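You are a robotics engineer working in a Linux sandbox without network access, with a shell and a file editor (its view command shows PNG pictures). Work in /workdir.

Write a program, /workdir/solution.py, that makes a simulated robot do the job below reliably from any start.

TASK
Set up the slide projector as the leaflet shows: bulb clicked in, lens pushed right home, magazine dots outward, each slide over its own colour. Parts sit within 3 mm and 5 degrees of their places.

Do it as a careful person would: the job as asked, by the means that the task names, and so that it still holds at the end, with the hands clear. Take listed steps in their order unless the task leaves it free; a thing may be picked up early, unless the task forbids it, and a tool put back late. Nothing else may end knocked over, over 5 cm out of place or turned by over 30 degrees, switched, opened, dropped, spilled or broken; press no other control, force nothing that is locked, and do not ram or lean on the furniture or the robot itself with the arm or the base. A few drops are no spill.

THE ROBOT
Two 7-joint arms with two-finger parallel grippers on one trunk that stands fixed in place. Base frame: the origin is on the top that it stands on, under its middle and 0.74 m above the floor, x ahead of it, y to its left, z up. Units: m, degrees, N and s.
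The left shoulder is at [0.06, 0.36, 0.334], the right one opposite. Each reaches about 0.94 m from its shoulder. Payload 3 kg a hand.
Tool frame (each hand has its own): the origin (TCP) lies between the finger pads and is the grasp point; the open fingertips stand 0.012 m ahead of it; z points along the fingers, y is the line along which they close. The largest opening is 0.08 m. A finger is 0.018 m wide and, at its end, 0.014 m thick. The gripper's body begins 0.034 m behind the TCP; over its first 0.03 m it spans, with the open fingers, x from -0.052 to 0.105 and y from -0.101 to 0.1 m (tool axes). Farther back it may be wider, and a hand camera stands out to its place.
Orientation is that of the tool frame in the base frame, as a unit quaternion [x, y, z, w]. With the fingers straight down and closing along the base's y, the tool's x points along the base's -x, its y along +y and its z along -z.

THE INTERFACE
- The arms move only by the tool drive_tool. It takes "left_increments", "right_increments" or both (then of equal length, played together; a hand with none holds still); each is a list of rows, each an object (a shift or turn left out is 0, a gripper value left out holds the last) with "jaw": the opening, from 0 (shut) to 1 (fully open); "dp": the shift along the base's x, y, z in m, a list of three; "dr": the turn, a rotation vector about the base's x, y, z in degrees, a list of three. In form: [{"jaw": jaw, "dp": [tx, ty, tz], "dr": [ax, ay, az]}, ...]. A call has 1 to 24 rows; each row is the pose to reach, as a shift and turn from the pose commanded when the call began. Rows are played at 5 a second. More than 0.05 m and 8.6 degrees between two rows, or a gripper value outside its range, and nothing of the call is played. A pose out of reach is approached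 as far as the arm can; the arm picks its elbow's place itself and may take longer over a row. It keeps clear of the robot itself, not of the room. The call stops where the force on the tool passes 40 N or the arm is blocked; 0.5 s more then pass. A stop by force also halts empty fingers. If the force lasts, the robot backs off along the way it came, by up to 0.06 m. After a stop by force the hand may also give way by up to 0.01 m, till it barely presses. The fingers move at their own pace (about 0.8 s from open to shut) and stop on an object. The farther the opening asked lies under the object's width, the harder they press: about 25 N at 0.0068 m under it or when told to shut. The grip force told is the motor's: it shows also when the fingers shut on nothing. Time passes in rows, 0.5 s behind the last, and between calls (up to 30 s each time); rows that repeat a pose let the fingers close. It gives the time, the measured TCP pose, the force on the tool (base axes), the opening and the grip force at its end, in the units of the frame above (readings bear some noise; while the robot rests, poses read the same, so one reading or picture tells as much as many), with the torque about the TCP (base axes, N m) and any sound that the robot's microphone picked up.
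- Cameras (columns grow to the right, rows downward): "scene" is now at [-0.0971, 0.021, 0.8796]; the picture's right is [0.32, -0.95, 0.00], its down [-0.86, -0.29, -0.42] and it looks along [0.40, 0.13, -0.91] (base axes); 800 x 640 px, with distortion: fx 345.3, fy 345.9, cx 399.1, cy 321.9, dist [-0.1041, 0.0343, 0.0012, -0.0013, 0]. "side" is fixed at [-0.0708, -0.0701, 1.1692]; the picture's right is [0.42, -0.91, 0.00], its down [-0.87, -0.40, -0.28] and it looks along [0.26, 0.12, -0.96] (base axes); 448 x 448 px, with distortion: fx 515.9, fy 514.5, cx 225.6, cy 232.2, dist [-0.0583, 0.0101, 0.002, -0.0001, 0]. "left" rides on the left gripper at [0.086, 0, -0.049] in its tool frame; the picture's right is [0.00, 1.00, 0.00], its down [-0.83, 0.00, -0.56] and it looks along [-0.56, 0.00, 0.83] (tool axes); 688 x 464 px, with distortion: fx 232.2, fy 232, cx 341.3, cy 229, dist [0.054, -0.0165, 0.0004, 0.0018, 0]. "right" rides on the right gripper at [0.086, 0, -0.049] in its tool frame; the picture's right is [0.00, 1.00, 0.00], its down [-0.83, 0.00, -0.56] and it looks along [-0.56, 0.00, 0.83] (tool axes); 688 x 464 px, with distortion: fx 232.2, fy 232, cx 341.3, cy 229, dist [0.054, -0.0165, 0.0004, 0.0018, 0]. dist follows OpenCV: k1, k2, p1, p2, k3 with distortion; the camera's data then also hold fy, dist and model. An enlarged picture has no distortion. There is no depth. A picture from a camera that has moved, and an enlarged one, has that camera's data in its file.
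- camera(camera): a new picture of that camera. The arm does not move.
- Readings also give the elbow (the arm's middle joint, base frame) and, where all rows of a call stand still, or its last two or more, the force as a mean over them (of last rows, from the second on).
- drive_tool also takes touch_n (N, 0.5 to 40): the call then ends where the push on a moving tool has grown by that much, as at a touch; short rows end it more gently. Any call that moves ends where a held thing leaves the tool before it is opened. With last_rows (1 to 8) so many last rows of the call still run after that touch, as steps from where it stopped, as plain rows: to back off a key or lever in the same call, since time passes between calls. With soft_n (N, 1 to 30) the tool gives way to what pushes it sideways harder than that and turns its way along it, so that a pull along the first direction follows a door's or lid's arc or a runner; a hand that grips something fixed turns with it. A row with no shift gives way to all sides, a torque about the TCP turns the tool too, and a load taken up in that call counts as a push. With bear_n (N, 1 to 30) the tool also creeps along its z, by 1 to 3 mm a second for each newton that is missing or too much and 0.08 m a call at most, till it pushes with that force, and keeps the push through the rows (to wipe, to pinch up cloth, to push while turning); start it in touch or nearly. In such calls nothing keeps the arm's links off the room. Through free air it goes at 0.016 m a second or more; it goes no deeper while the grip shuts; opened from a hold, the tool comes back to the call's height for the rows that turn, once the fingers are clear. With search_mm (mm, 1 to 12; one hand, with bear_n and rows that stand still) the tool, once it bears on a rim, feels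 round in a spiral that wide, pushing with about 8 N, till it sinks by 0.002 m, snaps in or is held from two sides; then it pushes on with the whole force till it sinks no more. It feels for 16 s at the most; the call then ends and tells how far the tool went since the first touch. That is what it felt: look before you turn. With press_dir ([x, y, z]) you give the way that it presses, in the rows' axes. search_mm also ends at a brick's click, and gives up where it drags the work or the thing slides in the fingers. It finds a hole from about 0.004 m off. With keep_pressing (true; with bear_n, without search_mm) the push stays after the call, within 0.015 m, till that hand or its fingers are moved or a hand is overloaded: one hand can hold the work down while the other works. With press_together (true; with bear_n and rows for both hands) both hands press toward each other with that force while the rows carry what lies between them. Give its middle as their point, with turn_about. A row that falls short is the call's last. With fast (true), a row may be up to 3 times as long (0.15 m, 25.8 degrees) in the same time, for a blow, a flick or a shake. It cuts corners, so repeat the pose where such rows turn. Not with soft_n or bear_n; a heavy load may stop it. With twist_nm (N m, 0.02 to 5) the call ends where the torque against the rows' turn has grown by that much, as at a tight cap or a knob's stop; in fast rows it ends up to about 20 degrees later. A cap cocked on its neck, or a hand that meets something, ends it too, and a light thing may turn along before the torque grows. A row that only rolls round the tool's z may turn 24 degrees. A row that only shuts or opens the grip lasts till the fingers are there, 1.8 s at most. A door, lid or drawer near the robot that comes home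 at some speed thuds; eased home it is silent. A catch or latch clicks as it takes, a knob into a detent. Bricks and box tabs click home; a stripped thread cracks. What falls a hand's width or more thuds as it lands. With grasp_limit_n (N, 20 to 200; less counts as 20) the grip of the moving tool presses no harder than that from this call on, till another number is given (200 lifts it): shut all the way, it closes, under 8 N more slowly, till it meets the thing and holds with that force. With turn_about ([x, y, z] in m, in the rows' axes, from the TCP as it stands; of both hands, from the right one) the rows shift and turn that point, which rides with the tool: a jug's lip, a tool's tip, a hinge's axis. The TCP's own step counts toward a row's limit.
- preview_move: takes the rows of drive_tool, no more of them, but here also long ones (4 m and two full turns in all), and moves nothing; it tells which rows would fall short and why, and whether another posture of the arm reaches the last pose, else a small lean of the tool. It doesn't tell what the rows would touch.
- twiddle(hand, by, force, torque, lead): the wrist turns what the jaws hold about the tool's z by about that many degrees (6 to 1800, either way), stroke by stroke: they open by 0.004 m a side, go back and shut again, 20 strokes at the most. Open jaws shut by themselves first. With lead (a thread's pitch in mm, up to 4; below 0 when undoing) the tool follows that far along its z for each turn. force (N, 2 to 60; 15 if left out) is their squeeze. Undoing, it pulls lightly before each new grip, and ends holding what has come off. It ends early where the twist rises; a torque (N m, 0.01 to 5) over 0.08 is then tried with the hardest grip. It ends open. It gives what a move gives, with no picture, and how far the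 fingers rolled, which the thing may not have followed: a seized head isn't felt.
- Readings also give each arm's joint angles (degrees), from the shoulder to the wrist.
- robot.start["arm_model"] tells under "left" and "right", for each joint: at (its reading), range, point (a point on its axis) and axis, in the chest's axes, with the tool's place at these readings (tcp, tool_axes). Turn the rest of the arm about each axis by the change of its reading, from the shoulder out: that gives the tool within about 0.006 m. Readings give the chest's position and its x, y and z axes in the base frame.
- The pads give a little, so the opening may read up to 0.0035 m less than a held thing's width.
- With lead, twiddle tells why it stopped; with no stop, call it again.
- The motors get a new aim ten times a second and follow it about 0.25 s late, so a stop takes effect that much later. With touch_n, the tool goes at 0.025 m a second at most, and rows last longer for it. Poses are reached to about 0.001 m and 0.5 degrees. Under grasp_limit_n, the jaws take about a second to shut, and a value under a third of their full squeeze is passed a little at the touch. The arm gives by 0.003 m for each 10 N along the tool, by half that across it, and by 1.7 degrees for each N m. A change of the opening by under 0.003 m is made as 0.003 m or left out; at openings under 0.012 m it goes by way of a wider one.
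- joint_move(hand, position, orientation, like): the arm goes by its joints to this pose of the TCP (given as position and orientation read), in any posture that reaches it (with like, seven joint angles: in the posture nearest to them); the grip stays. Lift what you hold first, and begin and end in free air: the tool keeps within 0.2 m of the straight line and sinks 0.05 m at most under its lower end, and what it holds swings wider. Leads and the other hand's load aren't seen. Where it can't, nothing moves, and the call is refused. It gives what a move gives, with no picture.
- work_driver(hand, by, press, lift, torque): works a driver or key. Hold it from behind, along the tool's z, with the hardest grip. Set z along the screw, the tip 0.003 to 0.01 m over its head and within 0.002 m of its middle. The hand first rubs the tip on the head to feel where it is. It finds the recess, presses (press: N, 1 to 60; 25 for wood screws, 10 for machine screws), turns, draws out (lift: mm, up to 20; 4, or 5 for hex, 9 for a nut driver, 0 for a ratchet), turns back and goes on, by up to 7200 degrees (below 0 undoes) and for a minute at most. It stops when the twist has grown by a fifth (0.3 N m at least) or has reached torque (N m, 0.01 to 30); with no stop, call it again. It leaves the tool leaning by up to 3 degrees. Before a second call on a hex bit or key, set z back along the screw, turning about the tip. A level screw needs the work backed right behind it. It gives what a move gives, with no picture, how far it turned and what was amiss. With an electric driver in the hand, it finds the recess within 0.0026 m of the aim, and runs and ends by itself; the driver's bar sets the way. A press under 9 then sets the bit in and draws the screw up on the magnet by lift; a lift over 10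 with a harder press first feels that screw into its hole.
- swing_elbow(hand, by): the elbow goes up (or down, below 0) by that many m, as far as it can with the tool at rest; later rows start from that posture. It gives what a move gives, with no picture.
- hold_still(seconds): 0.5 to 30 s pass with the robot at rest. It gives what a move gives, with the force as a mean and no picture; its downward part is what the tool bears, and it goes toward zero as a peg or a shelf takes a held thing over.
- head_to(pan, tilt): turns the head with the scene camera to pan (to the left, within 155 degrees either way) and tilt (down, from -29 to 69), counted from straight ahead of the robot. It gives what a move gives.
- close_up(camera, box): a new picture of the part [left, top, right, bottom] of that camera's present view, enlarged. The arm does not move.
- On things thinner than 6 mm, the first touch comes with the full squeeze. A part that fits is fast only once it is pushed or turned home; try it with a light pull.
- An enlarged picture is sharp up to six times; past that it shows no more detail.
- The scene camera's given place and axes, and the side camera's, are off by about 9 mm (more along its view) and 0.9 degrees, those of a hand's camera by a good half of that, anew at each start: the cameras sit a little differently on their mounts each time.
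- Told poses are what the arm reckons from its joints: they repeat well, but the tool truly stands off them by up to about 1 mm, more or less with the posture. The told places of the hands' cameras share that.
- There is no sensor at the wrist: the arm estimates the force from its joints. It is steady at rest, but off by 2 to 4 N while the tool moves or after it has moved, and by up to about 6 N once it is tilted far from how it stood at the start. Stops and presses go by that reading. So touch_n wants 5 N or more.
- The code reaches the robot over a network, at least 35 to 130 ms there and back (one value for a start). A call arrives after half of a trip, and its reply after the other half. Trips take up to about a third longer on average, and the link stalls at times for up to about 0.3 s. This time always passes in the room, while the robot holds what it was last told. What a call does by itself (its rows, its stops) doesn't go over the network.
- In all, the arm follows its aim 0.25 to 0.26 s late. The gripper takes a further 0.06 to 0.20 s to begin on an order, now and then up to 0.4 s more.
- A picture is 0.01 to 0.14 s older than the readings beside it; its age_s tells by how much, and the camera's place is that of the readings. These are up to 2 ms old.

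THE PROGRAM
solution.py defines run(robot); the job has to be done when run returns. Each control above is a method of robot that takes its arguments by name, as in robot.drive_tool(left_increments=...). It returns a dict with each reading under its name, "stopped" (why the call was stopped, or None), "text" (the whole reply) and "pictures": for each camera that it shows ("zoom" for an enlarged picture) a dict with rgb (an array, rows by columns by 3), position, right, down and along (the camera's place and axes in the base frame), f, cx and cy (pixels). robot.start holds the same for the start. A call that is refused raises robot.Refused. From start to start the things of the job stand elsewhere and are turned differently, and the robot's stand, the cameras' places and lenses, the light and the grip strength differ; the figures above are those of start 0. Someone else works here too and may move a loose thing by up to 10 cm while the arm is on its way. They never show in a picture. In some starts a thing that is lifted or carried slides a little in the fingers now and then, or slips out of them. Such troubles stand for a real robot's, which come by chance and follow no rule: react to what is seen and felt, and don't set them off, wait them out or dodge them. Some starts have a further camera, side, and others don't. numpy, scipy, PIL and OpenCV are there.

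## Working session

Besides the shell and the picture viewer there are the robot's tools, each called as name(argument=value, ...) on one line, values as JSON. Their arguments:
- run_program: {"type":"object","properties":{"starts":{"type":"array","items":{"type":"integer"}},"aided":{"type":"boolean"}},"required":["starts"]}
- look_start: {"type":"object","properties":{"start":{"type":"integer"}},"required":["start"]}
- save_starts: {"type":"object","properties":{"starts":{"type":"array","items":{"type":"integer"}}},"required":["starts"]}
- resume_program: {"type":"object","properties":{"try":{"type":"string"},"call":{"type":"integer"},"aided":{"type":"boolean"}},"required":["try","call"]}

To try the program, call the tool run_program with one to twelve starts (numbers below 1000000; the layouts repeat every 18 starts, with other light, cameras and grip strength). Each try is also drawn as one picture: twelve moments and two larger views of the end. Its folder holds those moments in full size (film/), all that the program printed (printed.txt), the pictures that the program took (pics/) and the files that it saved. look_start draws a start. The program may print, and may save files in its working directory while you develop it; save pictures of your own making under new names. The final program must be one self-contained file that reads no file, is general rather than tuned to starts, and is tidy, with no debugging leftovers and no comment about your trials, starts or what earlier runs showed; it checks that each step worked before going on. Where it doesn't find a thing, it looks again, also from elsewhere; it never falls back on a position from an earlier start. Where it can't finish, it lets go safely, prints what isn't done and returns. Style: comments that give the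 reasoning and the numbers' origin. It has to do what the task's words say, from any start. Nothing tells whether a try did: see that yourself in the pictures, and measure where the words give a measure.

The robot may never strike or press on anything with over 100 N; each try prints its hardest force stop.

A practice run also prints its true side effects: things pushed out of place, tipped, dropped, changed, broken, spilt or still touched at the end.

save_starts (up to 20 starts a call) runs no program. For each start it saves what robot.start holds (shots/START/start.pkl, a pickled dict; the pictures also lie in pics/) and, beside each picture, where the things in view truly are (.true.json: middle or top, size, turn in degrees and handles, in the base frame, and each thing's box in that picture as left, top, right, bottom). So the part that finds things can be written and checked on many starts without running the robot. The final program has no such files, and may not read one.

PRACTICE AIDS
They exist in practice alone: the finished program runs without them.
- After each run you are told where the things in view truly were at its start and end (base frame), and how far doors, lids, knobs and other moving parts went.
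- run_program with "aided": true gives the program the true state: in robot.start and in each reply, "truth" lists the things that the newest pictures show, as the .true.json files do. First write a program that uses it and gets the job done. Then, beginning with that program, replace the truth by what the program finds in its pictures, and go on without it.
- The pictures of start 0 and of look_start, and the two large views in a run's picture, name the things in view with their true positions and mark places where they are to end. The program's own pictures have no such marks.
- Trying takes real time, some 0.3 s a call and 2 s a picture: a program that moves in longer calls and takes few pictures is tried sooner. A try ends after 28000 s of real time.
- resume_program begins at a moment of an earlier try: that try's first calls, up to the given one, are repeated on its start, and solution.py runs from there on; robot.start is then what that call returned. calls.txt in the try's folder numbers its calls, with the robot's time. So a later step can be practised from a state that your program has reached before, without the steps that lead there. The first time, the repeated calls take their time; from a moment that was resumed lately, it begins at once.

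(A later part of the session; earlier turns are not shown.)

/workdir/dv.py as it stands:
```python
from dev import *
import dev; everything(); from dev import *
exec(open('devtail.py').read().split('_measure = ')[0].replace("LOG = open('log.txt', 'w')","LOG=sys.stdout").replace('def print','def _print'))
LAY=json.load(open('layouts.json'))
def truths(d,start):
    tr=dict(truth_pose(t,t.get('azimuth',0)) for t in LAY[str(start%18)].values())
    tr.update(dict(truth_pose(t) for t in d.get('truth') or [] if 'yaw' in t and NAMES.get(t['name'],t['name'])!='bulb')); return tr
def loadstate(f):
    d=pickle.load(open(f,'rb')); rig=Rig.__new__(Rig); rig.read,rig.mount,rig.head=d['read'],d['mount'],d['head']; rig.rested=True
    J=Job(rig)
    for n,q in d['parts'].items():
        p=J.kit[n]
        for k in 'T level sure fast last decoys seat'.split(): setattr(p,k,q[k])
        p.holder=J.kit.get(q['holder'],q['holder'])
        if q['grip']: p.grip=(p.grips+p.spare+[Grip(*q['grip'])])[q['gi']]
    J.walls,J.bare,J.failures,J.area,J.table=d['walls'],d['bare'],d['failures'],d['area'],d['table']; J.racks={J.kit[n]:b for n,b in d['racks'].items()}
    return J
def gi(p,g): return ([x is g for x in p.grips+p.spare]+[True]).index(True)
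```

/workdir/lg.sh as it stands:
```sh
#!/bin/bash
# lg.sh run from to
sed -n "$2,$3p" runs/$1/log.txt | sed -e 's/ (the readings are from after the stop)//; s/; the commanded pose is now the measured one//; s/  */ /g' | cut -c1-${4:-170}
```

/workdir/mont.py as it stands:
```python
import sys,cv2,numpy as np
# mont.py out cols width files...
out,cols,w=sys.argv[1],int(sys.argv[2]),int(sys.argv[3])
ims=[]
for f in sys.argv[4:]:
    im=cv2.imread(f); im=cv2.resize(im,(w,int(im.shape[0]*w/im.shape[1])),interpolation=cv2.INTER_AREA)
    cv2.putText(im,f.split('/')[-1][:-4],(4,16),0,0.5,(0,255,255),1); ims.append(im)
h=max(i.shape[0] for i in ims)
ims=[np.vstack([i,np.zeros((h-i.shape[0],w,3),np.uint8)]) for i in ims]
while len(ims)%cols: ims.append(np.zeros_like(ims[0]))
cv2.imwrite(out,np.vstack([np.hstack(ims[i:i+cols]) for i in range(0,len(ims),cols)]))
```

```bash
cd /workdir; grep -n "Setback\|DROP\|TRULY" runs/056_start415/log.txt | cut -c1-160 | head -30; cat dropper.py
```

```text
18:  DROP bulb [224. 297. 210.]
20:Setback: dropped on purpose.
39:      ! TRULY MOVED bulb [-9. -3.  0.] between 119.5 121.7 drive_tool
42:  DROP cover [507. 138. 344.]
43:      ! TRULY MOVED leaflet [ 9. -1.  0.] between 128.5 130.0 drive_tool
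45:Setback: dropped on purpose.
70:Setback: the bulb seems to have slipped.
116:Setback: no hand can put the bulb in.
165:Setback: no hand can put the bulb in.
196:Setback: the bulb has slipped out.
202:Setback: the right arm didn't get there: stopped (right hand): the held thing left the tool; the commanded pose is now the measured one.
255:Setback: no hand can put the bulb in.
304:Setback: no hand can put the bulb in.
353:Setback: no hand can put the bulb in.
402:Setback: no hand can put the bulb in.
451:Setback: no hand can put the bulb in.


# ================================================================ development: drops things on purpose
DROPS = %DROPS%
ONLY = %ONLY%
RNG = np.random.default_rng()
_swing = Rig.swing
def swing(self, hand, goal):
    job = JOB[0]; load = job.load(hand)
    if load and DROPS.get(load[0].name, 0) > 0 and RNG.random() < 0.7:
        start = self.angles(hand)
        P = link_frames(hand, start + (goal - start) * np.linspace(0, 1, 200)[:, None])[:, 7]
        keep = [0]
        for i in range(1, 200):
            d, a = apart(P[keep[-1]], P[i])
            if d > 0.04 or a > 7: keep.append(i)
        ok = [k for k in range(2, len(keep) - 1) if (P[keep[k]][:2, 3] > job.area[0] + [0.15, 0.1]).all() and (P[keep[k]][:2, 3] < job.area[1] - [0.2, 0.1]).all()]
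        if ok:
            k = ok[RNG.integers(len(ok))]
            DROPS[load[0].name] -= 1
            first = max(k - 3, 0)
            if first: _swing(self, hand, start + (goal - start) * keep[first] / 199)
            rows = self.rows(P[keep[first]], P[keep[first + 1:k + 3]])
            for r in rows[k - first - 1:]: r['jaw'] = min(self.width(hand) / 0.08 + 0.25, 1)
            print('  DROP', load[0].name, (P[keep[k]][:3, 3] * 1000).round())
            self.do('drive_tool', **{hand + '_increments': rows})
            self.jaws(hand, 0)
            job.note(load[0], job.where(load[0]), hand)
            raise Setback('dropped on purpose')
    _swing(self, hand, goal)
Rig.swing = swing
_todo = Job.todo
Job.todo = lambda self: [p for p in _todo(self) if not ONLY or p.name in ONLY]
_surv = Job.survey
def surv(self):
    try: _surv(self)
    finally: print('   tilts', [(t['name'], round(t['tilt']), [round(c * 1000) for c in t['centre']]) for t in self.rig.read.get('truth', []) if NAMES.get(t['name'], t['name']) in DROPS and 'tilt' in t])
Job.survey = surv
```

```bash
cd /workdir; ./lg.sh 056_start426 276 326 220; echo ......; ./lg.sh 056_start415 18 116 200
```

```text
 > drive_tool 937.7 heard: thud
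Setback: dropped on purpose.
 recover False t 939 real 898
 survey t 940 real 899
 overview -> True
 f121_red_slide climb5 w0.079 found 0.37 share 0.83 moved [-2.5 1.5 0.1] [ 0. -0. -3.8] vs truth [-2.9 10.8 -6.9]
 f122_red_slide climb2 w0.007 found 0.36 share 0.91 moved [ 92.3 -194.2 -50. ] [ 0. 0. 67.7] vs truth [ 8.2 -11.3 -34.5]
 f123_red_slide climb12 w0.153 found 0.75 share 0.75 moved [ 90.8 -187. -34.2] [ 25.6 -40.1 70.8] vs truth [ 6.6 -4.1 -18.7]
 survey -> leaflet [648 -30 0]; projector [267 20 0] d2; red slide [ 273 -213 17] d20; blue slide [ 215 -326 29] d1; yellow slide [ 246 -224 29] d2; green slide [ 236 -257 29] d2; white slide [ 258 -189 29] d2; lamp bloc
 tilts [('condenser lens', 0, [320, -21, 84]), ('heat filter', 90, [284, -22, 84]), ('lamp house cover', 0, [321, -22, 98]), ('projection lens', 129, [191, -25, 83]), ('slide magazine', 0, [264, 73, 64]), ('red slide', 4
 plan_pick -> red slide inf None None None
 plan_pick -> white slide 6.87 left grip w3 c0.0 visit 4.1 [ 58. 24. 12. 120. -8. 37. 58.]
== install white slide t 946 real 937
 plan_pick -> white slide 6.87 left grip w3 c0.0 visit 4.1 [ 58. 24. 12. 120. -8. 37. 58.]
 f124_white_slide refine found 0.49 share 0.60 moved [ 5.2 3.3 -0. ] [ 0.1 -0. 0.6] vs truth [4. 2. 0.]
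 f125_white_slide climb4 w0.657 found 0.66 share 0.60 moved [-4.3 1.4 -0. ] [ 0. -0. 0.5] vs truth [-0.4 3.4 0. ]
 f126_red_slide refine found 0.81 share 1.00 moved [-6.8 4.8 17.6] [ 0.6 2.3 -0.3] vs truth [-0.2 0.7 -1.1]
 f127_yellow_slide refine found 0.53 share 0.60 moved [ 2.1 -2.8 0.1] [ 0.1 -0. 0.6] vs truth [ 1.3 -0.9 0. ]
 f128_yellow_slide climb4 w0.571 found 0.57 share 0.60 moved [-2.3 0.7 -0.1] [-0. 0. -0.] vs truth [-1. -0.2 -0. ]
 plan_pick -> white slide inf None None None
 clear_way white slide t 978 real 956
 drag white slide t 978 real 956
 f129_white_slide refine found 0.57 share 0.71 moved [ 1.2 -0.2 0.1] [-0. 0. -0.8] vs truth [0.8 3.2 0.1]
 f130_white_slide climb4 w0.573 found 0.57 share 0.71 moved [-0. -0. -0.1] [ 0. 0. -0.] vs truth [0.8 3.2 0. ]
 > drive_tool 1024.2 stopped in row 22 (left hand): TOUCH
 ! TRULY MOVED red slide [127. -40. 0.] between 1024.2 1031.1 drive_tool
 ! TRULY MOVED white slide [142. -41. 0.] between 1024.2 1031.1 drive_tool
 ! TRULY MOVED blue slide [67. 13. 0.] between 1024.2 1031.1 drive_tool
 ! TRULY MOVED yellow slide [121. -25. 0.] between 1024.2 1031.1 drive_tool
 ! TRULY MOVED green slide [103. -14. 0.] between 1024.2 1031.1 drive_tool
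 ! TRULY MOVED lens cradle [22. 2. 0.] between 1024.2 1031.1 drive_tool
 ! TRULY MOVED slide rack [103. -14. 0.] between 1024.2 1031.1 drive_tool
 > BEAR left [0.4096, -0.2194, 0.0663] [-4.1, 1.9, 7.2] 24 [ 0.149 -0.04 -0. ]
 ! TRULY MOVED red slide [23. -6. -1.] between 1031.1 1032.8 drive_tool
 ! TRULY MOVED white slide [24. -6. 0.] between 1031.1 1032.8 drive_tool
 ! TRULY MOVED blue slide [20. -2. 0.] between 1031.1 1032.8 drive_tool
 ! TRULY MOVED yellow slide [22. -6. 0.] between 1031.1 1032.8 drive_tool
 ! TRULY MOVED green slide [22. -4. 0.] between 1031.1 1032.8 drive_tool
 ! TRULY MOVED lens cradle [13. 4. 0.] between 1031.1 1032.8 drive_tool
 ! TRULY MOVED slide rack [22. -4. 0.] between 1031.1 1032.8 drive_tool
 > BEAR left [0.4339, -0.2259, 0.066] [-3.4, 0.8, 7.9] 4 [ 0.025 -0.007 0. ]
 inspect white slide t 1035 real 1020
 f131_white_slide climb5 w0.040 found 0.44 share 1.00 moved [ 1.7 -4.5 -0.1] [-0. 0. -0.7] vs truth [-1.8 3.9 -0.1]
 f132_white_slide climb12 w0.014 found 0.58 share 1.00 moved [-12.7 -1.9 -13.2] [ 92.2 -53.8 123.2] vs truth [-10.1 -6.3 -6.2]
 f133_white_slide refine found 0.47 share 0.73 moved [ 3.8 -5.5 -0.1] [ 0. -0. 0.4] vs truth [ 2. -1.7 -0.1]
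 f134_white_slide climb4 w0.479 found 0.48 share 0.61 moved [-1.1 1.5 0.1] [ 0. 0. -0.1] vs truth [ 0.9 -0.1 0. ]
 f135_white_slide climb5 w0.050 found 0.53 share 0.60 moved [-2.1 1.7 -0.1] [0. 0. 1.3] vs truth [-1.2 3. -0.1]
 f136_white_slide climb12 w0.035 found 0.57 share 1.00 moved [-4.7 -0.8 -0.5] [-0.2 10.6 3.1] vs truth [-3.8 0.5 -0.5]
 f137_white_slide refine found 0.47 share 0.73 moved [ 3.2 -4.5 -0. ] [-0. -0. -0.4] vs truth [ 1.9 -1.5 -0.1]
 f138_white_slide climb4 w0.470 found 0.47 share 0.73 moved [ 0. -0.1 0.1] [-0. -0. -0.] vs truth [ 2. -1.6 -0. ]
Setback: the white slide isn't where it was.
......
 DROP bulb [224. 297. 210.]
 > drive_tool 78.2 heard: thud
Setback: dropped on purpose.
 recover False t 80 real 138
 survey t 81 real 138
 > unlike [-8. 0. 8. -0. 1. 0. -0.]
 overview -> True
 f006_bulb climb5 w0.018 found 0.48 share 0.96 moved [0.9 1.6 0. ] [0. 0. 0.] vs truth [-5.6 -2. 0. ]
 f007_bulb climb12 w0.050 found 0.64 share 0.95 moved [ 4.1 3.7 -4. ] [10.5 -6.7 -8.8] vs truth [ 0.5 2.3 -4. ]
 survey -> leaflet [589 -27 0]; projector [288 8 0] d1; cover [366 328 -1] d4; magazine [ 385 -448 0] d1; lens [ 357 -192 20] d3; red slide [ 262 -344 29] d1; blue slide [ 274 -377 29] d1; yellow slid
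 tilts [('condenser lens', 0, [256, 244, 30]), ('heat filter', 0, [254, 200, 30]), ('lamp house cover', 0, [369, 329, 48]), ('projection lens', 0, [357, -192, 23]), ('slide magazine', 0, [385, -448, 1
== install bulb t 88 real 154
 inspect bulb t 88 real 154
 f008_bulb refine found 0.72 share 0.97 moved [-1. -2.3 5.7] [-5.2 -2. -3.1] vs truth [-0.5 0. 1.6]
 plan_pick -> bulb inf None None None
 clear_way bulb t 104 real 162
 plan_pick -> bulb 16.2 right grip w57 c4.0 visit 1.2 [57. 46. 12. 85. -3. 54. 56.]
 plan_pick -> cover 1.9 right grip w14 c0.0 visit 1.9 [ 47. 52. 30. 71. -26. 64. -13.]
 plan_pick -> cover 1.9 right grip w14 c0.0 visit 1.9 [ 47. 52. 30. 71. -26. 64. -13.]
 f009_cover refine found 0.80 share 1.00 moved [4. 0.4 1.3] [-0.1 0.3 1.8] vs truth [ 0.6 -0.2 0.5]
 grasp -> width 13.8
 ! TRULY MOVED bulb [-9. -3. 0.] between 119.5 121.7 drive_tool
 f010_cover check_hold found 0.71 share 0.78 moved [-0.5 -0. -0.6] [0.2 0.1 0.3] vs truth [ 0.3 -0. 0.2]
 set_down cover t 123 real 177
 DROP cover [507. 138. 344.]
 ! TRULY MOVED leaflet [ 9. -1. 0.] between 128.5 130.0 drive_tool
 > drive_tool 130.0 heard: thud
Setback: dropped on purpose.
 recover False t 132 real 185
 survey t 133 real 185
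 overview -> True
 f011_cover climb12 w0.040 found 0.55 share 0.79 moved [-106.8 -44.3 49.7] [ 14.1 -4.8 -177.4] vs truth [-81. -33.6 91.7]
 survey -> leaflet [589 -27 0]; projector [288 8 0] d1; cover [348 66 90] d127; magazine [ 385 -448 0] d1; lens [ 357 -192 20] d3; red slide [ 262 -344 29] d1; blue slide [ 274 -377 29] d1; yellow sli
 tilts [('condenser lens', 0, [256, 244, 30]), ('heat filter', 0, [254, 200, 30]), ('lamp house cover', 151, [429, 100, 46]), ('projection lens', 0, [357, -192, 23]), ('slide magazine', 0, [385, -448,
== install bulb t 139 real 217
 inspect bulb t 139 real 217
 f012_bulb refine found 0.76 share 1.00 moved [-8.6 -2.7 -0.2] [-0.6 -0.3 -0.3] vs truth [-0.2 0.3 1.4]
 plan_pick -> bulb 19.6 right grip w25 c6.0 visit 2.6 [ 49. 48. 28. 88. -32. 53. -13.]
 f013_bulb refine found 0.78 share 1.00 moved [ 0.7 -0.9 -0.1] [ 0.8 0.3 -0.2] vs truth [ 0.5 -0.6 1.3]
 grasp -> width 27.0
 f014_bulb check_hold found 0.63 share 0.97 moved [-1. 0.2 -0.2] [-0.3 0.7 0.7] vs truth [ 0.3 -0.3 1.5]
 set_down bulb t 191 real 246
 > drive_tool 209.4 stopped in row 9 (right hand): TOUCH
 f015_bulb refine found 0.58 share 1.00 moved [ 3.3 6.9 -0.2] [-0.5 -0.9 -4.2] vs truth [ 0.3 -0.1 -0.2]
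 plan_pick -> bulb 12 right grip w28 c3.1 visit 1.4 [ 46. 29. -40. 145. 16. -6. 34.]
 f016_bulb refine found 0.75 share 1.00 moved [-0. 0.8 0.5] [ 0.4 0.4 -0.7] vs truth [0.3 0.7 0.3]
 grasp -> width 27.0
 f017_bulb check_hold found 0.70 share 1.00 moved [-1.2 0. 0.6] [ 0. -0.4 0.1] vs truth [0.4 0.5 0.5]
 put_in bulb visit 7.6 [ 24. 37. 58. 132. -102. 90. -31.] t 230 real 280
 f018_bulb check_hold found 0.31 share 1.00 moved [ 0.3 -0. 0.9] [ 0. -0.5 0. ] vs truth [-1.9 0.4 4.9]
 f019_projector check_home found 0.54 share 0.52 moved [ 0.6 -0.5 0.5] [-0.1 -0. -0.3] vs truth [0.7 0.8 0.5]
 f020_bulb check_hold found 0.38 share 1.00 moved [ 1.4 -0. 2.5] [ 0. -1.3 -0. ] vs truth [0.7 0.3 4.9]
Setback: the bulb seems to have slipped.
 recover True t 247 real 298
== install bulb t 248 real 299
 f021_bulb check_hold found 0.38 share 1.00 moved [1. 0. 2.6] [ 0. -1.4 0. ] vs truth [0.2 0.2 5.3]
 show_side bulb t 248 real 300
 > REFUSED joint_move joint_move was refused: it found no way there; nothing moved
 f022_bulb climb10 w0.578 found 0.72 share 0.80 moved [-3.2 2.3 6.4] [-2.4 0.8 0.6] vs truth [0.1 0.5 0.1]
 set_down bulb t 265 real 320
 > unlike [ 12. 0. -12. -0. 0. 0. -0.]
 > drive_tool 293.4 stopped in row 8 (right hand): TOUCH
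 f023_bulb refine found 0.76 share 1.00 moved [ 1.2 -1.1 0.7] [ 0.3 0.2 -0.1] vs truth [ 1.2 -0.1 0.7]
 plan_pick -> bulb 12.6 right grip w28 c1.0 visit 0.6 [ -13. 17. -1. 137. 1. 26. -140.]
 f024_bulb refine found 0.69 share 1.00 moved [ 0.2 -0. 0.3] [-0.1 -0.1 -0. ] vs truth [ 1.4 -0.2 1. ]
 grasp -> width 27.0
 f025_bulb check_hold found 0.81 share 0.72 moved [-0.2 0. -0.2] [-0. 0.1 0.2] vs truth [ 1.3 -0.7 1.2]
 set_down bulb t 312 real 367
 > drive_tool 324.7 stopped in row 7 (right hand): TOUCH
 f026_bulb refine found 0.69 share 1.00 moved [-0.8 -0.8 1. ] [ 0.1 0. -0.4] vs truth [ 1.2 -0.8 1. ]
 plan_pick -> bulb 12.4 right grip w28 c1.0 visit 0.4 [ -3. 15. 3. 141. -2. 24. -129.]
 f027_bulb refine found 0.68 share 1.00 moved [ 0.1 -0.1 0.1] [0. 0. 0.] vs truth [ 1.3 -1. 1.1]
 grasp -> width 27.0
 f028_bulb check_hold found 0.82 share 0.72 moved [ 0.1 0. -0.8] [-0. -0.4 -0.2] vs truth [ 0.9 -0.6 1.5]
 set_down bulb t 343 real 395
 > drive_tool 356.2 stopped in row 8 (right hand): TOUCH
 f029_bulb refine found 0.67 share 1.00 moved [-0.2 0.1 1.2] [ 0. 0. -0.1] vs truth [ 0.8 -0.9 1.2]
 plan_pick -> bulb 12.4 right grip w28 c1.0 visit 0.4 [ -2. 17. 4. 137. -2. 26. -133.]
 f030_bulb refine found 0.67 share 1.00 moved [ 0.2 0.3 -0. ] [0. 0. 0.] vs truth [ 1. -0.6 1.2]
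 grasp -> width 27.0
 f031_bulb check_hold found 0.83 share 0.72 moved [-0.2 0. 0.8] [-0. -0.2 -0.2] vs truth [ 1.6 -0.4 1. ]
 set_down bulb t 374 real 429
 > drive_tool 387.6 stopped in row 8 (right hand): TOUCH
 f032_bulb refine found 0.68 share 1.00 moved [-0.1 -0.1 1. ] [ 0. 0. -0.1] vs truth [ 0.9 -0.1 1. ]
 plan_pick -> bulb 12.4 right grip w28 c1.0 visit 0.4 [ -2. 15. 2. 141. -1. 24. -125.]
 f033_bulb refine found 0.68 share 1.00 moved [-0.1 -0.1 0.1] [0. 0. 0.] vs truth [ 0.8 -0.2 1.1]
 grasp -> width 27.0
 f034_bulb check_hold found 0.80 share 0.72 moved [-0.2 0. -0.5] [-0. -0.1 -0.1] vs truth [ 0.9 -0.9 1.3]
 set_down bulb t 406 real 459
 > drive_tool 417.7 stopped in row 7 (right hand): TOUCH
 f035_bulb refine found 0.68 share 1.00 moved [0.3 0.4 0.9] [ 0. 0. -0.3] vs truth [ 1.3 -0.6 0.9]
 plan_pick -> bulb 12.4 right grip w28 c1.0 visit 0.4 [ -1. 22. -1. 129. 1. 29. -124.]
 f036_bulb refine found 0.69 share 1.00 moved [-0. 0.1 0.1] [ 0.1 0. -0. ] vs truth [ 1.3 -0.6 1.1]
 grasp -> width 27.0
 f037_bulb check_hold found 0.81 share 0.73 moved [ 0. -0. -0.2] [ 0. -0.2 0.3] vs truth [ 1.3 -0.3 1.3]
 set_down bulb t 436 real 491
 > drive_tool 446.1 stopped in row 7 (right hand): TOUCH
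 f038_bulb refine found 0.71 share 1.00 moved [0.3 0.9 1.2] [ 0.1 0. -0. ] vs truth [ 0.3 -0.1 1.2]
Setback: no hand can put the bulb in.
```

```bash
cd /workdir; cat t70.py; cat topview.py | head -40; grep -n "Setback\|DROP\|TRULY" runs/056_start427/log.txt | cut -c1-160 | head -12; grep -n "Setback\|DROP\|TRULY" runs/056_start417/log.txt | cut -c1-160 | head -20; ls runs/056_start427/s*.pkl runs/056_start417/s*.pkl
```

```text
from topview import *
import io,contextlib
def sim(f,name,n=6):
    J=loadstate(f); p=J.kit[name]; p.holder=None; ims=[]; out=[]
    for i in range(n):
        t=time.time(); r=J.plan_pick(p)
        if r[1]: out.append('pick %.1f'%r[0]); break
        hand,v=J.plan_drag(p)
        if v.poses is None: out.append('stuck'); break
        ims.append(top(J,p,placed(v.choice@J.where(p),p.boxes),400)); out.append('%s(%.0fs)'%((v.choice[:2,3]*1000).round(),time.time()-t))
        J.dead_ends.append(p.T[:2,3])
        p.T=v.choice@p.T
    print(f,out); return ims
if __name__=='__main__':
    ims=[]
    for a in sys.argv[1:]:
        f,n=a.split(':'); ims+=sim('runs/'+f,n)[:3]
    sheet(ims,4)
from dv import *
def top(J,p,extra=(),size=520,span=0.26):
    c=J.where(p)[:2,3]; im=np.full((size,size,3),255,np.uint8); k=size/2/span
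    px=lambda P:np.int32(np.stack([size/2-(P[...,1]-c[1])*k,size/2-(P[...,0]-c[0])*k],-1))
    def dr(b,col,fill=False):
        P=apply(b[0],SIGNS*b[1]); h=cv2.convexHull(px(P))
        if fill: cv2.fillConvexPoly(im,h,col)
        else: cv2.polylines(im,[h],True,col,1)
    for b in J.bare: cv2.circle(im,tuple(px(b)),1,(0,180,0),-1)
    for b in sorted(J.boxes([p])+FRAME_BOXES,key=lambda b:apply(b[0],SIGNS*b[1])[:,2].max()):
        z=apply(b[0],SIGNS*b[1])[:,2].max(); g=int(max(230-z*1200,60))
        dr(b,(g,g,g),True); dr(b,(0,0,0))
    for b in FRAME_BALLS:
        if b[2]<0.1: cv2.circle(im,tuple(px(b[:3])),int(b[3]*k),(0,0,0),1)
    for b in KEEP_OUT: cv2.circle(im,tuple(px(b[:3])),int(b[3]*k),(255,0,255),1)
    for b in placed(J.where(p),p.boxes): dr(b,(0,0,255))
    for b in extra: dr(b,(255,0,0))
    return im
16:  DROP bulb [179. 199. 102.]
17:Setback: dropped on purpose.
32:Setback: the right hand didn't get there: stopped in row 8 (right hand): the held thing left the tool; the commanded pose is now the measured one.
74:  DROP condenser [ 218. -161.  228.]
76:Setback: dropped on purpose.
96:      ! TRULY MOVED condenser [ 1. 20.  0.] between 342.6 344.4 drive_tool
107:Setback: no hand has room to take the condenser.
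119:Setback: no hand has room to take the condenser.
131:Setback: no hand has room to take the condenser.
143:Setback: no hand has room to take the condenser.
155:Setback: no hand has room to take the condenser.
167:Setback: no hand has room to take the condenser.
14:      ! TRULY MOVED bulb [-3. -1.  0.] between 52.1 53.5 drive_tool
43:  DROP condenser [373. 315. 194.]
45:Setback: dropped on purpose.
73:  DROP cover [523. 505. 154.]
74:Setback: dropped on purpose.
119:  DROP heat filter [379. 135. 238.]
121:Setback: dropped on purpose.
200:      ! TRULY MOVED magazine [20. 29.  0.] between None 670.6 drive_tool
201:      ! TRULY MOVED magazine [35. 47.  0.] between 670.6 673.7 drive_tool
203:Setback: something is in the way of the fingers at the magazine.
221:  DROP magazine [381.  21. 203.]
222:Setback: dropped on purpose.
233:Setback: the magazine isn't where it was.
255:Setback: no hand has room to take the magazine.
274:Setback: no hand has room to take the magazine.
289:Setback: no hand has room to take the magazine.
319:Setback: the magazine isn't where it was.
352:Setback: no hand has room to take the magazine.
371:Setback: no hand has room to take the magazine.
392:Setback: no hand has room to take the magazine.
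runs/056_start417/s016.pkl
runs/056_start417/s028.pkl
runs/056_start417/s052.pkl
runs/056_start417/s096.pkl
runs/056_start417/s102.pkl
runs/056_start417/s105.pkl
runs/056_start417/s114.pkl
runs/056_start417/s121.pkl
runs/056_start417/s125.pkl
runs/056_start417/s142.pkl
runs/056_start417/s159.pkl
runs/056_start417/s166.pkl
runs/056_start417/s173.pkl
runs/056_start417/s176.pkl
runs/056_start417/s180.pkl
runs/056_start427/s003.pkl
runs/056_start427/s007.pkl
runs/056_start427/s025.pkl
runs/056_start427/s034.pkl
```

```bash
cd /workdir; ./lg.sh 056_start427 76 119 200; echo ....; ./lg.sh 056_start417 190 275 200 | grep -v "tilts\|survey ->"; ls runs/056_start427/*.jpg | sed -n 26,40p
```

```text
Setback: dropped on purpose.
 recover False t 260 real 284
 survey t 261 real 284
 overview -> True
 f026_condenser climb2 w0.036 found 0.50 share 0.97 moved [-1.9 -0.1 0.7] [-0.3 -0.3 87.2] vs truth [-7.3 1.1 6.7]
 f027_condenser climb12 w0.116 found 0.79 share 0.80 moved [ 5.9 -3.7 -13.6] [-16.3 -10.4 -1.4] vs truth [ 0.5 -2.4 -7.6]
 survey -> leaflet [638 -75 -1]; projector [ 258 -123 1] d1; cover [401 177 0] d1; magazine [ 484 -518 0] d4; lens [ 422 -145 23] d2; red slide [ 335 -410 29] d4; blue slide [ 350 -444 29] d3; yellow 
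 tilts [('condenser lens', 90, [219, -163, 77]), ('heat filter', 0, [232, 74, 30]), ('lamp house cover', 0, [400, 178, 48]), ('projection lens', 0, [424, -145, 23]), ('slide magazine', 0, [487, -520, 
== install condenser t 270 real 324
 inspect condenser t 270 real 324
 f028_condenser climb12 w0.052 found 0.83 share 1.00 moved [ 14.4 -28.2 10.5] [105.3 85. 3.4] vs truth [-0.3 -0. 0.5]
 f029_condenser refine found 0.80 share 1.00 moved [0.3 0.2 0.6] [ 0.5 -0.2 -0. ] vs truth [-0. 0.2 1.1]
 plan_pick -> condenser inf None None None
 clear_way condenser t 299 real 348
 plan_pick -> condenser inf None None None
 plan_pick -> condenser inf None None None
 drag condenser t 299 real 349
 f030_condenser climb12 w0.153 found 0.86 share 1.00 moved [-8.7 -2.4 -9. ] [ 33.7 -112.9 41.4] vs truth [-0.1 0.9 1. ]
 f031_condenser refine found 0.79 share 1.00 moved [ 0. -0. 0.] [-0. -0. -0.] vs truth [-0.1 0.9 1. ]
 > drive_tool 342.6 stopped in row 19 (left hand): TOUCH
 ! TRULY MOVED condenser [ 1. 20. 0.] between 342.6 344.4 drive_tool
 > BEAR left [0.2335, -0.1357, 0.1083] [0.2, -4.8, 9.1] 5 [0. 0.03 0. ]
 inspect condenser t 346 real 389
 f032_condenser climb2 w0.009 found 0.49 share 0.98 moved [ -4.3 -5.2 -50.2] [ -0. 0. -91.4] vs truth [-7.2 0. 5.8]
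 f033_condenser climb12 w0.190 found 0.93 share 1.00 moved [ 2.5 -6.1 -55.5] [-171. -5.2 -53.8] vs truth [-0.4 -0.8 0.5]
 f034_condenser refine found 0.87 share 1.00 moved [-0. -0. -0.1] [0.2 0. 0. ] vs truth [-0.4 -0.8 0.5]
 plan_pick -> condenser inf None None None
 clear_way condenser t 357 real 412
 plan_pick -> condenser inf None None None
 plan_pick -> condenser inf None None None
 drag condenser t 357 real 412
Setback: no hand has room to take the condenser.
 recover False t 357 real 421
 survey t 357 real 421
 overview -> True
 survey -> leaflet [638 -75 -1]; projector [ 258 -123 1] d1; cover [401 177 0] d1; magazine [ 484 -518 0] d4; lens [ 422 -145 23] d2; red slide [ 335 -410 29] d4; blue slide [ 350 -444 29] d3; yellow 
 tilts [('condenser lens', 90, [220, -141, 77]), ('heat filter', 0, [232, 74, 30]), ('lamp house cover', 0, [400, 178, 48]), ('projection lens', 0, [424, -145, 23]), ('slide magazine', 0, [487, -520, 
== install condenser t 377 real 439
 plan_pick -> condenser inf None None None
 clear_way condenser t 377 real 440
 plan_pick -> condenser inf None None None
 plan_pick -> condenser inf None None None
 drag condenser t 377 real 441
Setback: no hand has room to take the condenser.
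....
 push_home -> True off [-0.5 -0.1 -0.2] force [1.4, -0.6, -2.7]
 f092_projector check_home found 0.74 share 0.25 moved [0.1 0.2 0.1] [ 0. 0. -0.] vs truth [0.2 0.3 0.4]
 f093_lens put_in found 0.59 share 0.40 moved [-0.1 -0.9 -0.4] [ 2. -0.6 -0.2] vs truth [-0.2 0.3 0.9]
== install magazine t 641 real 704
 f094_magazine refine found 0.72 share 1.00 moved [-0.5 0.8 -0.3] [ 0. -0.2 0.2] vs truth [-0.7 0.1 -0.4]
 read_dots -> magazine None
 f095_magazine refine found 0.81 share 1.00 moved [ 0.8 -0.5 0.4] [0. 0.1 0.3] vs truth [ 0. -0.4 0. ]
 read_dots -> magazine red white blue yellow green
 plan_pick -> magazine 6.1 right grip w58 c0.0 visit 2.4 [ 4. 7. 5. 152. -1. 21. -62.]
 f096_magazine refine found 0.72 share 1.00 moved [ 0.1 -0.3 0.1] [-0.2 0.1 -0.2] vs truth [ 0.1 -0.7 0.1]
 ! TRULY MOVED magazine [20. 29. 0.] between None 670.6 drive_tool
 ! TRULY MOVED magazine [35. 47. 0.] between 670.6 673.7 drive_tool
 > drive_tool 673.7 stopped in row 12 (right hand): TOUCH
Setback: something is in the way of the fingers at the magazine.
 recover False t 676 real 723
 survey t 677 real 724
 overview -> True
 f097_magazine confirm found 0.11 share 1.00 moved [ 4.5 5.2 -0.1] [ 0.2 -0. 0.7] vs truth [-50.4 -71.5 0.1]
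 f098_magazine climb5 w0.123 found 0.54 share 1.00 moved [ 2.2 -0.1 -0.2] [ 0. 0.1 -0.2] vs truth [ 0.1 0. -0.2]
 f099_magazine climb12 w0.088 found 0.53 share 1.00 moved [ 5.1 -1.4 -2.5] [-2.5 -5.1 -0.3] vs truth [ 3. -1.3 -2.5]
== install magazine t 682 real 741
 f100_magazine refine found 0.83 share 1.00 moved [-0.5 0.2 0.2] [-0.1 0.1 0.4] vs truth [-0.4 0.3 -0. ]
 read_dots -> magazine red white blue yellow green
 plan_pick -> magazine 5.72 right grip w58 c0.0 visit 2.1 [ 12. 15. 4. 139. -2. 26. -49.]
 f101_magazine refine found 0.74 share 1.00 moved [0.5 0. 0.2] [-0. -0.1 -0.1] vs truth [0.1 0.3 0.2]
 grasp -> width 58.0
 f102_magazine check_hold found 0.79 share 0.97 moved [-0.2 -0.2 0.5] [ 0. 0. -0.2] vs truth [ 0. -0.2 0.1]
 put_in magazine visit 4.1 [ 55. 11. 11. 138. -17. 32. -173.] t 717 real 760
 > unlike [-12. 0. 12. 0. -1. -0. 1.]
 DROP magazine [381. 21. 203.]
Setback: dropped on purpose.
 recover False t 726 real 765
 survey t 727 real 765
 overview -> True
 f103_magazine climb12 w0.017 found 0.66 share 0.87 moved [105. 728.9 30.3] [ -11.1 -6.3 -126.5] vs truth [-74.2 744.6 74.3]
== install magazine t 733 real 791
 inspect magazine t 733 real 791
 f104_magazine refine found 0.04 share 1.00 moved [-0.1 -6.6 1.4] [ 6. -1. -1.1] vs truth [-74.3 738.1 75.6]
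 f105_magazine climb12 w0.016 found 0.38 share 1.00 moved [ 3.6 -3. -1.2] [ 0.7 0.9 -2.9] vs truth [-201.2 867.5 42.8]
Setback: the magazine isn't where it was.
 recover False t 753 real 810
 survey t 753 real 810
 overview -> True
 f106_magazine climb12 w0.013 found 0.71 share 0.95 moved [ 74.5 776.3 -6.1] [ 8.3 -10.5 36.2] vs truth [-113.7 786.3 37.9]
== install magazine t 767 real 831
 inspect magazine t 767 real 831
 f107_magazine refine found 0.06 share 1.00 moved [ 0. -5.8 -1.3] [ 3.1 -3. -1.7] vs truth [-113.7 780.5 36.6]
 f108_magazine climb12 w0.047 found 0.75 share 0.97 moved [ 0.4 -1.2 9.2] [-3.6 4.2 0.9] vs truth [-22.8 898.5 53.2]
 f109_magazine refine found 0.63 share 0.92 moved [2.6 2.4 4.2] [-0. -0. 0.] vs truth [-20.3 900.9 57.4]
 f110_magazine refine found 0.21 share 1.00 moved [ 1.7 -2.7 -2.9] [1.5 2.8 0.7] vs truth [-18.6 898.1 54.5]
 f111_magazine climb12 w0.064 found 0.78 share 1.00 moved [81.8 22.6 28.4] [-137.6 55.2 -100.7] vs truth [ -21.9 1025.1 42.4]
 f112_magazine refine found 0.77 share 1.00 moved [-0.4 -0.5 0.8] [ 0.2 1.2 -0. ] vs truth [ -22.3 1024.6 43.3]
 read_dots -> magazine None
 f113_magazine refine found 0.49 share 1.00 moved [-3.1 -8.8 -1.5] [ 0.1 0.4 -7. ] vs truth [ -25.4 1015.7 41.8]
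 f114_magazine climb4 w0.505 found 0.50 share 1.00 moved [ 0.3 -0.2 -1.5] [-0.2 -0.3 -0. ] vs truth [ -25.1 1015.5 40.3]
 read_dots -> magazine None
 plan_pick -> magazine inf None None None
 clear_way magazine t 815 real 885
 drag magazine t 815 real 885
Setback: no hand has room to take the magazine.
 recover False t 815 real 893
 survey t 815 real 893
 overview -> True
== install magazine t 829 real 903
 f115_magazine refine found 0.06 share 1.00 moved [-1.2 -0.6 -0.4] [-0.9 0.1 0.1] vs truth [ -26.6 1015.1 41.5]
 f116_magazine climb12 w0.059 found 0.61 share 0.97 moved [-0.7 -0.1 -0.5] [-1.1 -1.9 -1. ] vs truth [-175.9 964.6 43.5]
 f117_magazine refine found 0.61 share 0.97 moved [-0.7 0.5 0.5] [-1.4 -2. 0.1] vs truth [-176.6 965.1 44. ]
 f118_magazine climb2 w0.591 found 0.59 share 0.96 moved [ 3. -2.1 -0. ] [ 0.1 -0.3 0. ] vs truth [-173.6 963. 44. ]
 read_dots -> magazine None
 f119_magazine refine found 0.04 share 1.00 moved [ 0. -0.5 -0.9] [-0.5 -0.4 -0.1] vs truth [-173.6 962.5 43.1]
 f120_magazine climb12 w0.036 found 0.67 share 1.00 moved [ -91.7 -108.3 6.4] [ 11.4 6.3 -178.9] vs truth [-192. 936.8 20.4]
 f121_magazine refine found 0.67 share 1.00 moved [ 1.8 -10. -3.2] [ 1.5 -2.7 -4. ] vs truth [-190.2 926.7 17.2]
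 read_dots -> magazine None
 plan_pick -> magazine inf None None None
 clear_way magazine t 862 real 953
 drag magazine t 862 real 953
Setback: no hand has room to take the magazine.
 recover False t 862 real 958
runs/056_start427/f026_condenser.jpg
runs/056_start427/f027_condenser.jpg
runs/056_start427/f028_condenser.jpg
runs/056_start427/f029_condenser.jpg
runs/056_start427/f030_condenser.jpg
runs/056_start427/f031_condenser.jpg
runs/056_start427/f032_condenser.jpg
runs/056_start427/f033_condenser.jpg
runs/056_start427/f034_condenser.jpg
runs/056_start427/o000.jpg
runs/056_start427/o003.jpg
runs/056_start427/o007.jpg
runs/056_start427/o025.jpg
runs/056_start427/o034.jpg
```

```bash
cd /workdir; R=runs/056_start417; python3 mont.py v/a.png 3 520 $R/f103_magazine.jpg $R/f109_magazine.jpg $R/f112_magazine.jpg $R/f117_magazine.jpg runs/056_start427/f029_condenser.jpg runs/056_start427/f034_condenser.jpg
```

```text
(no output)
```

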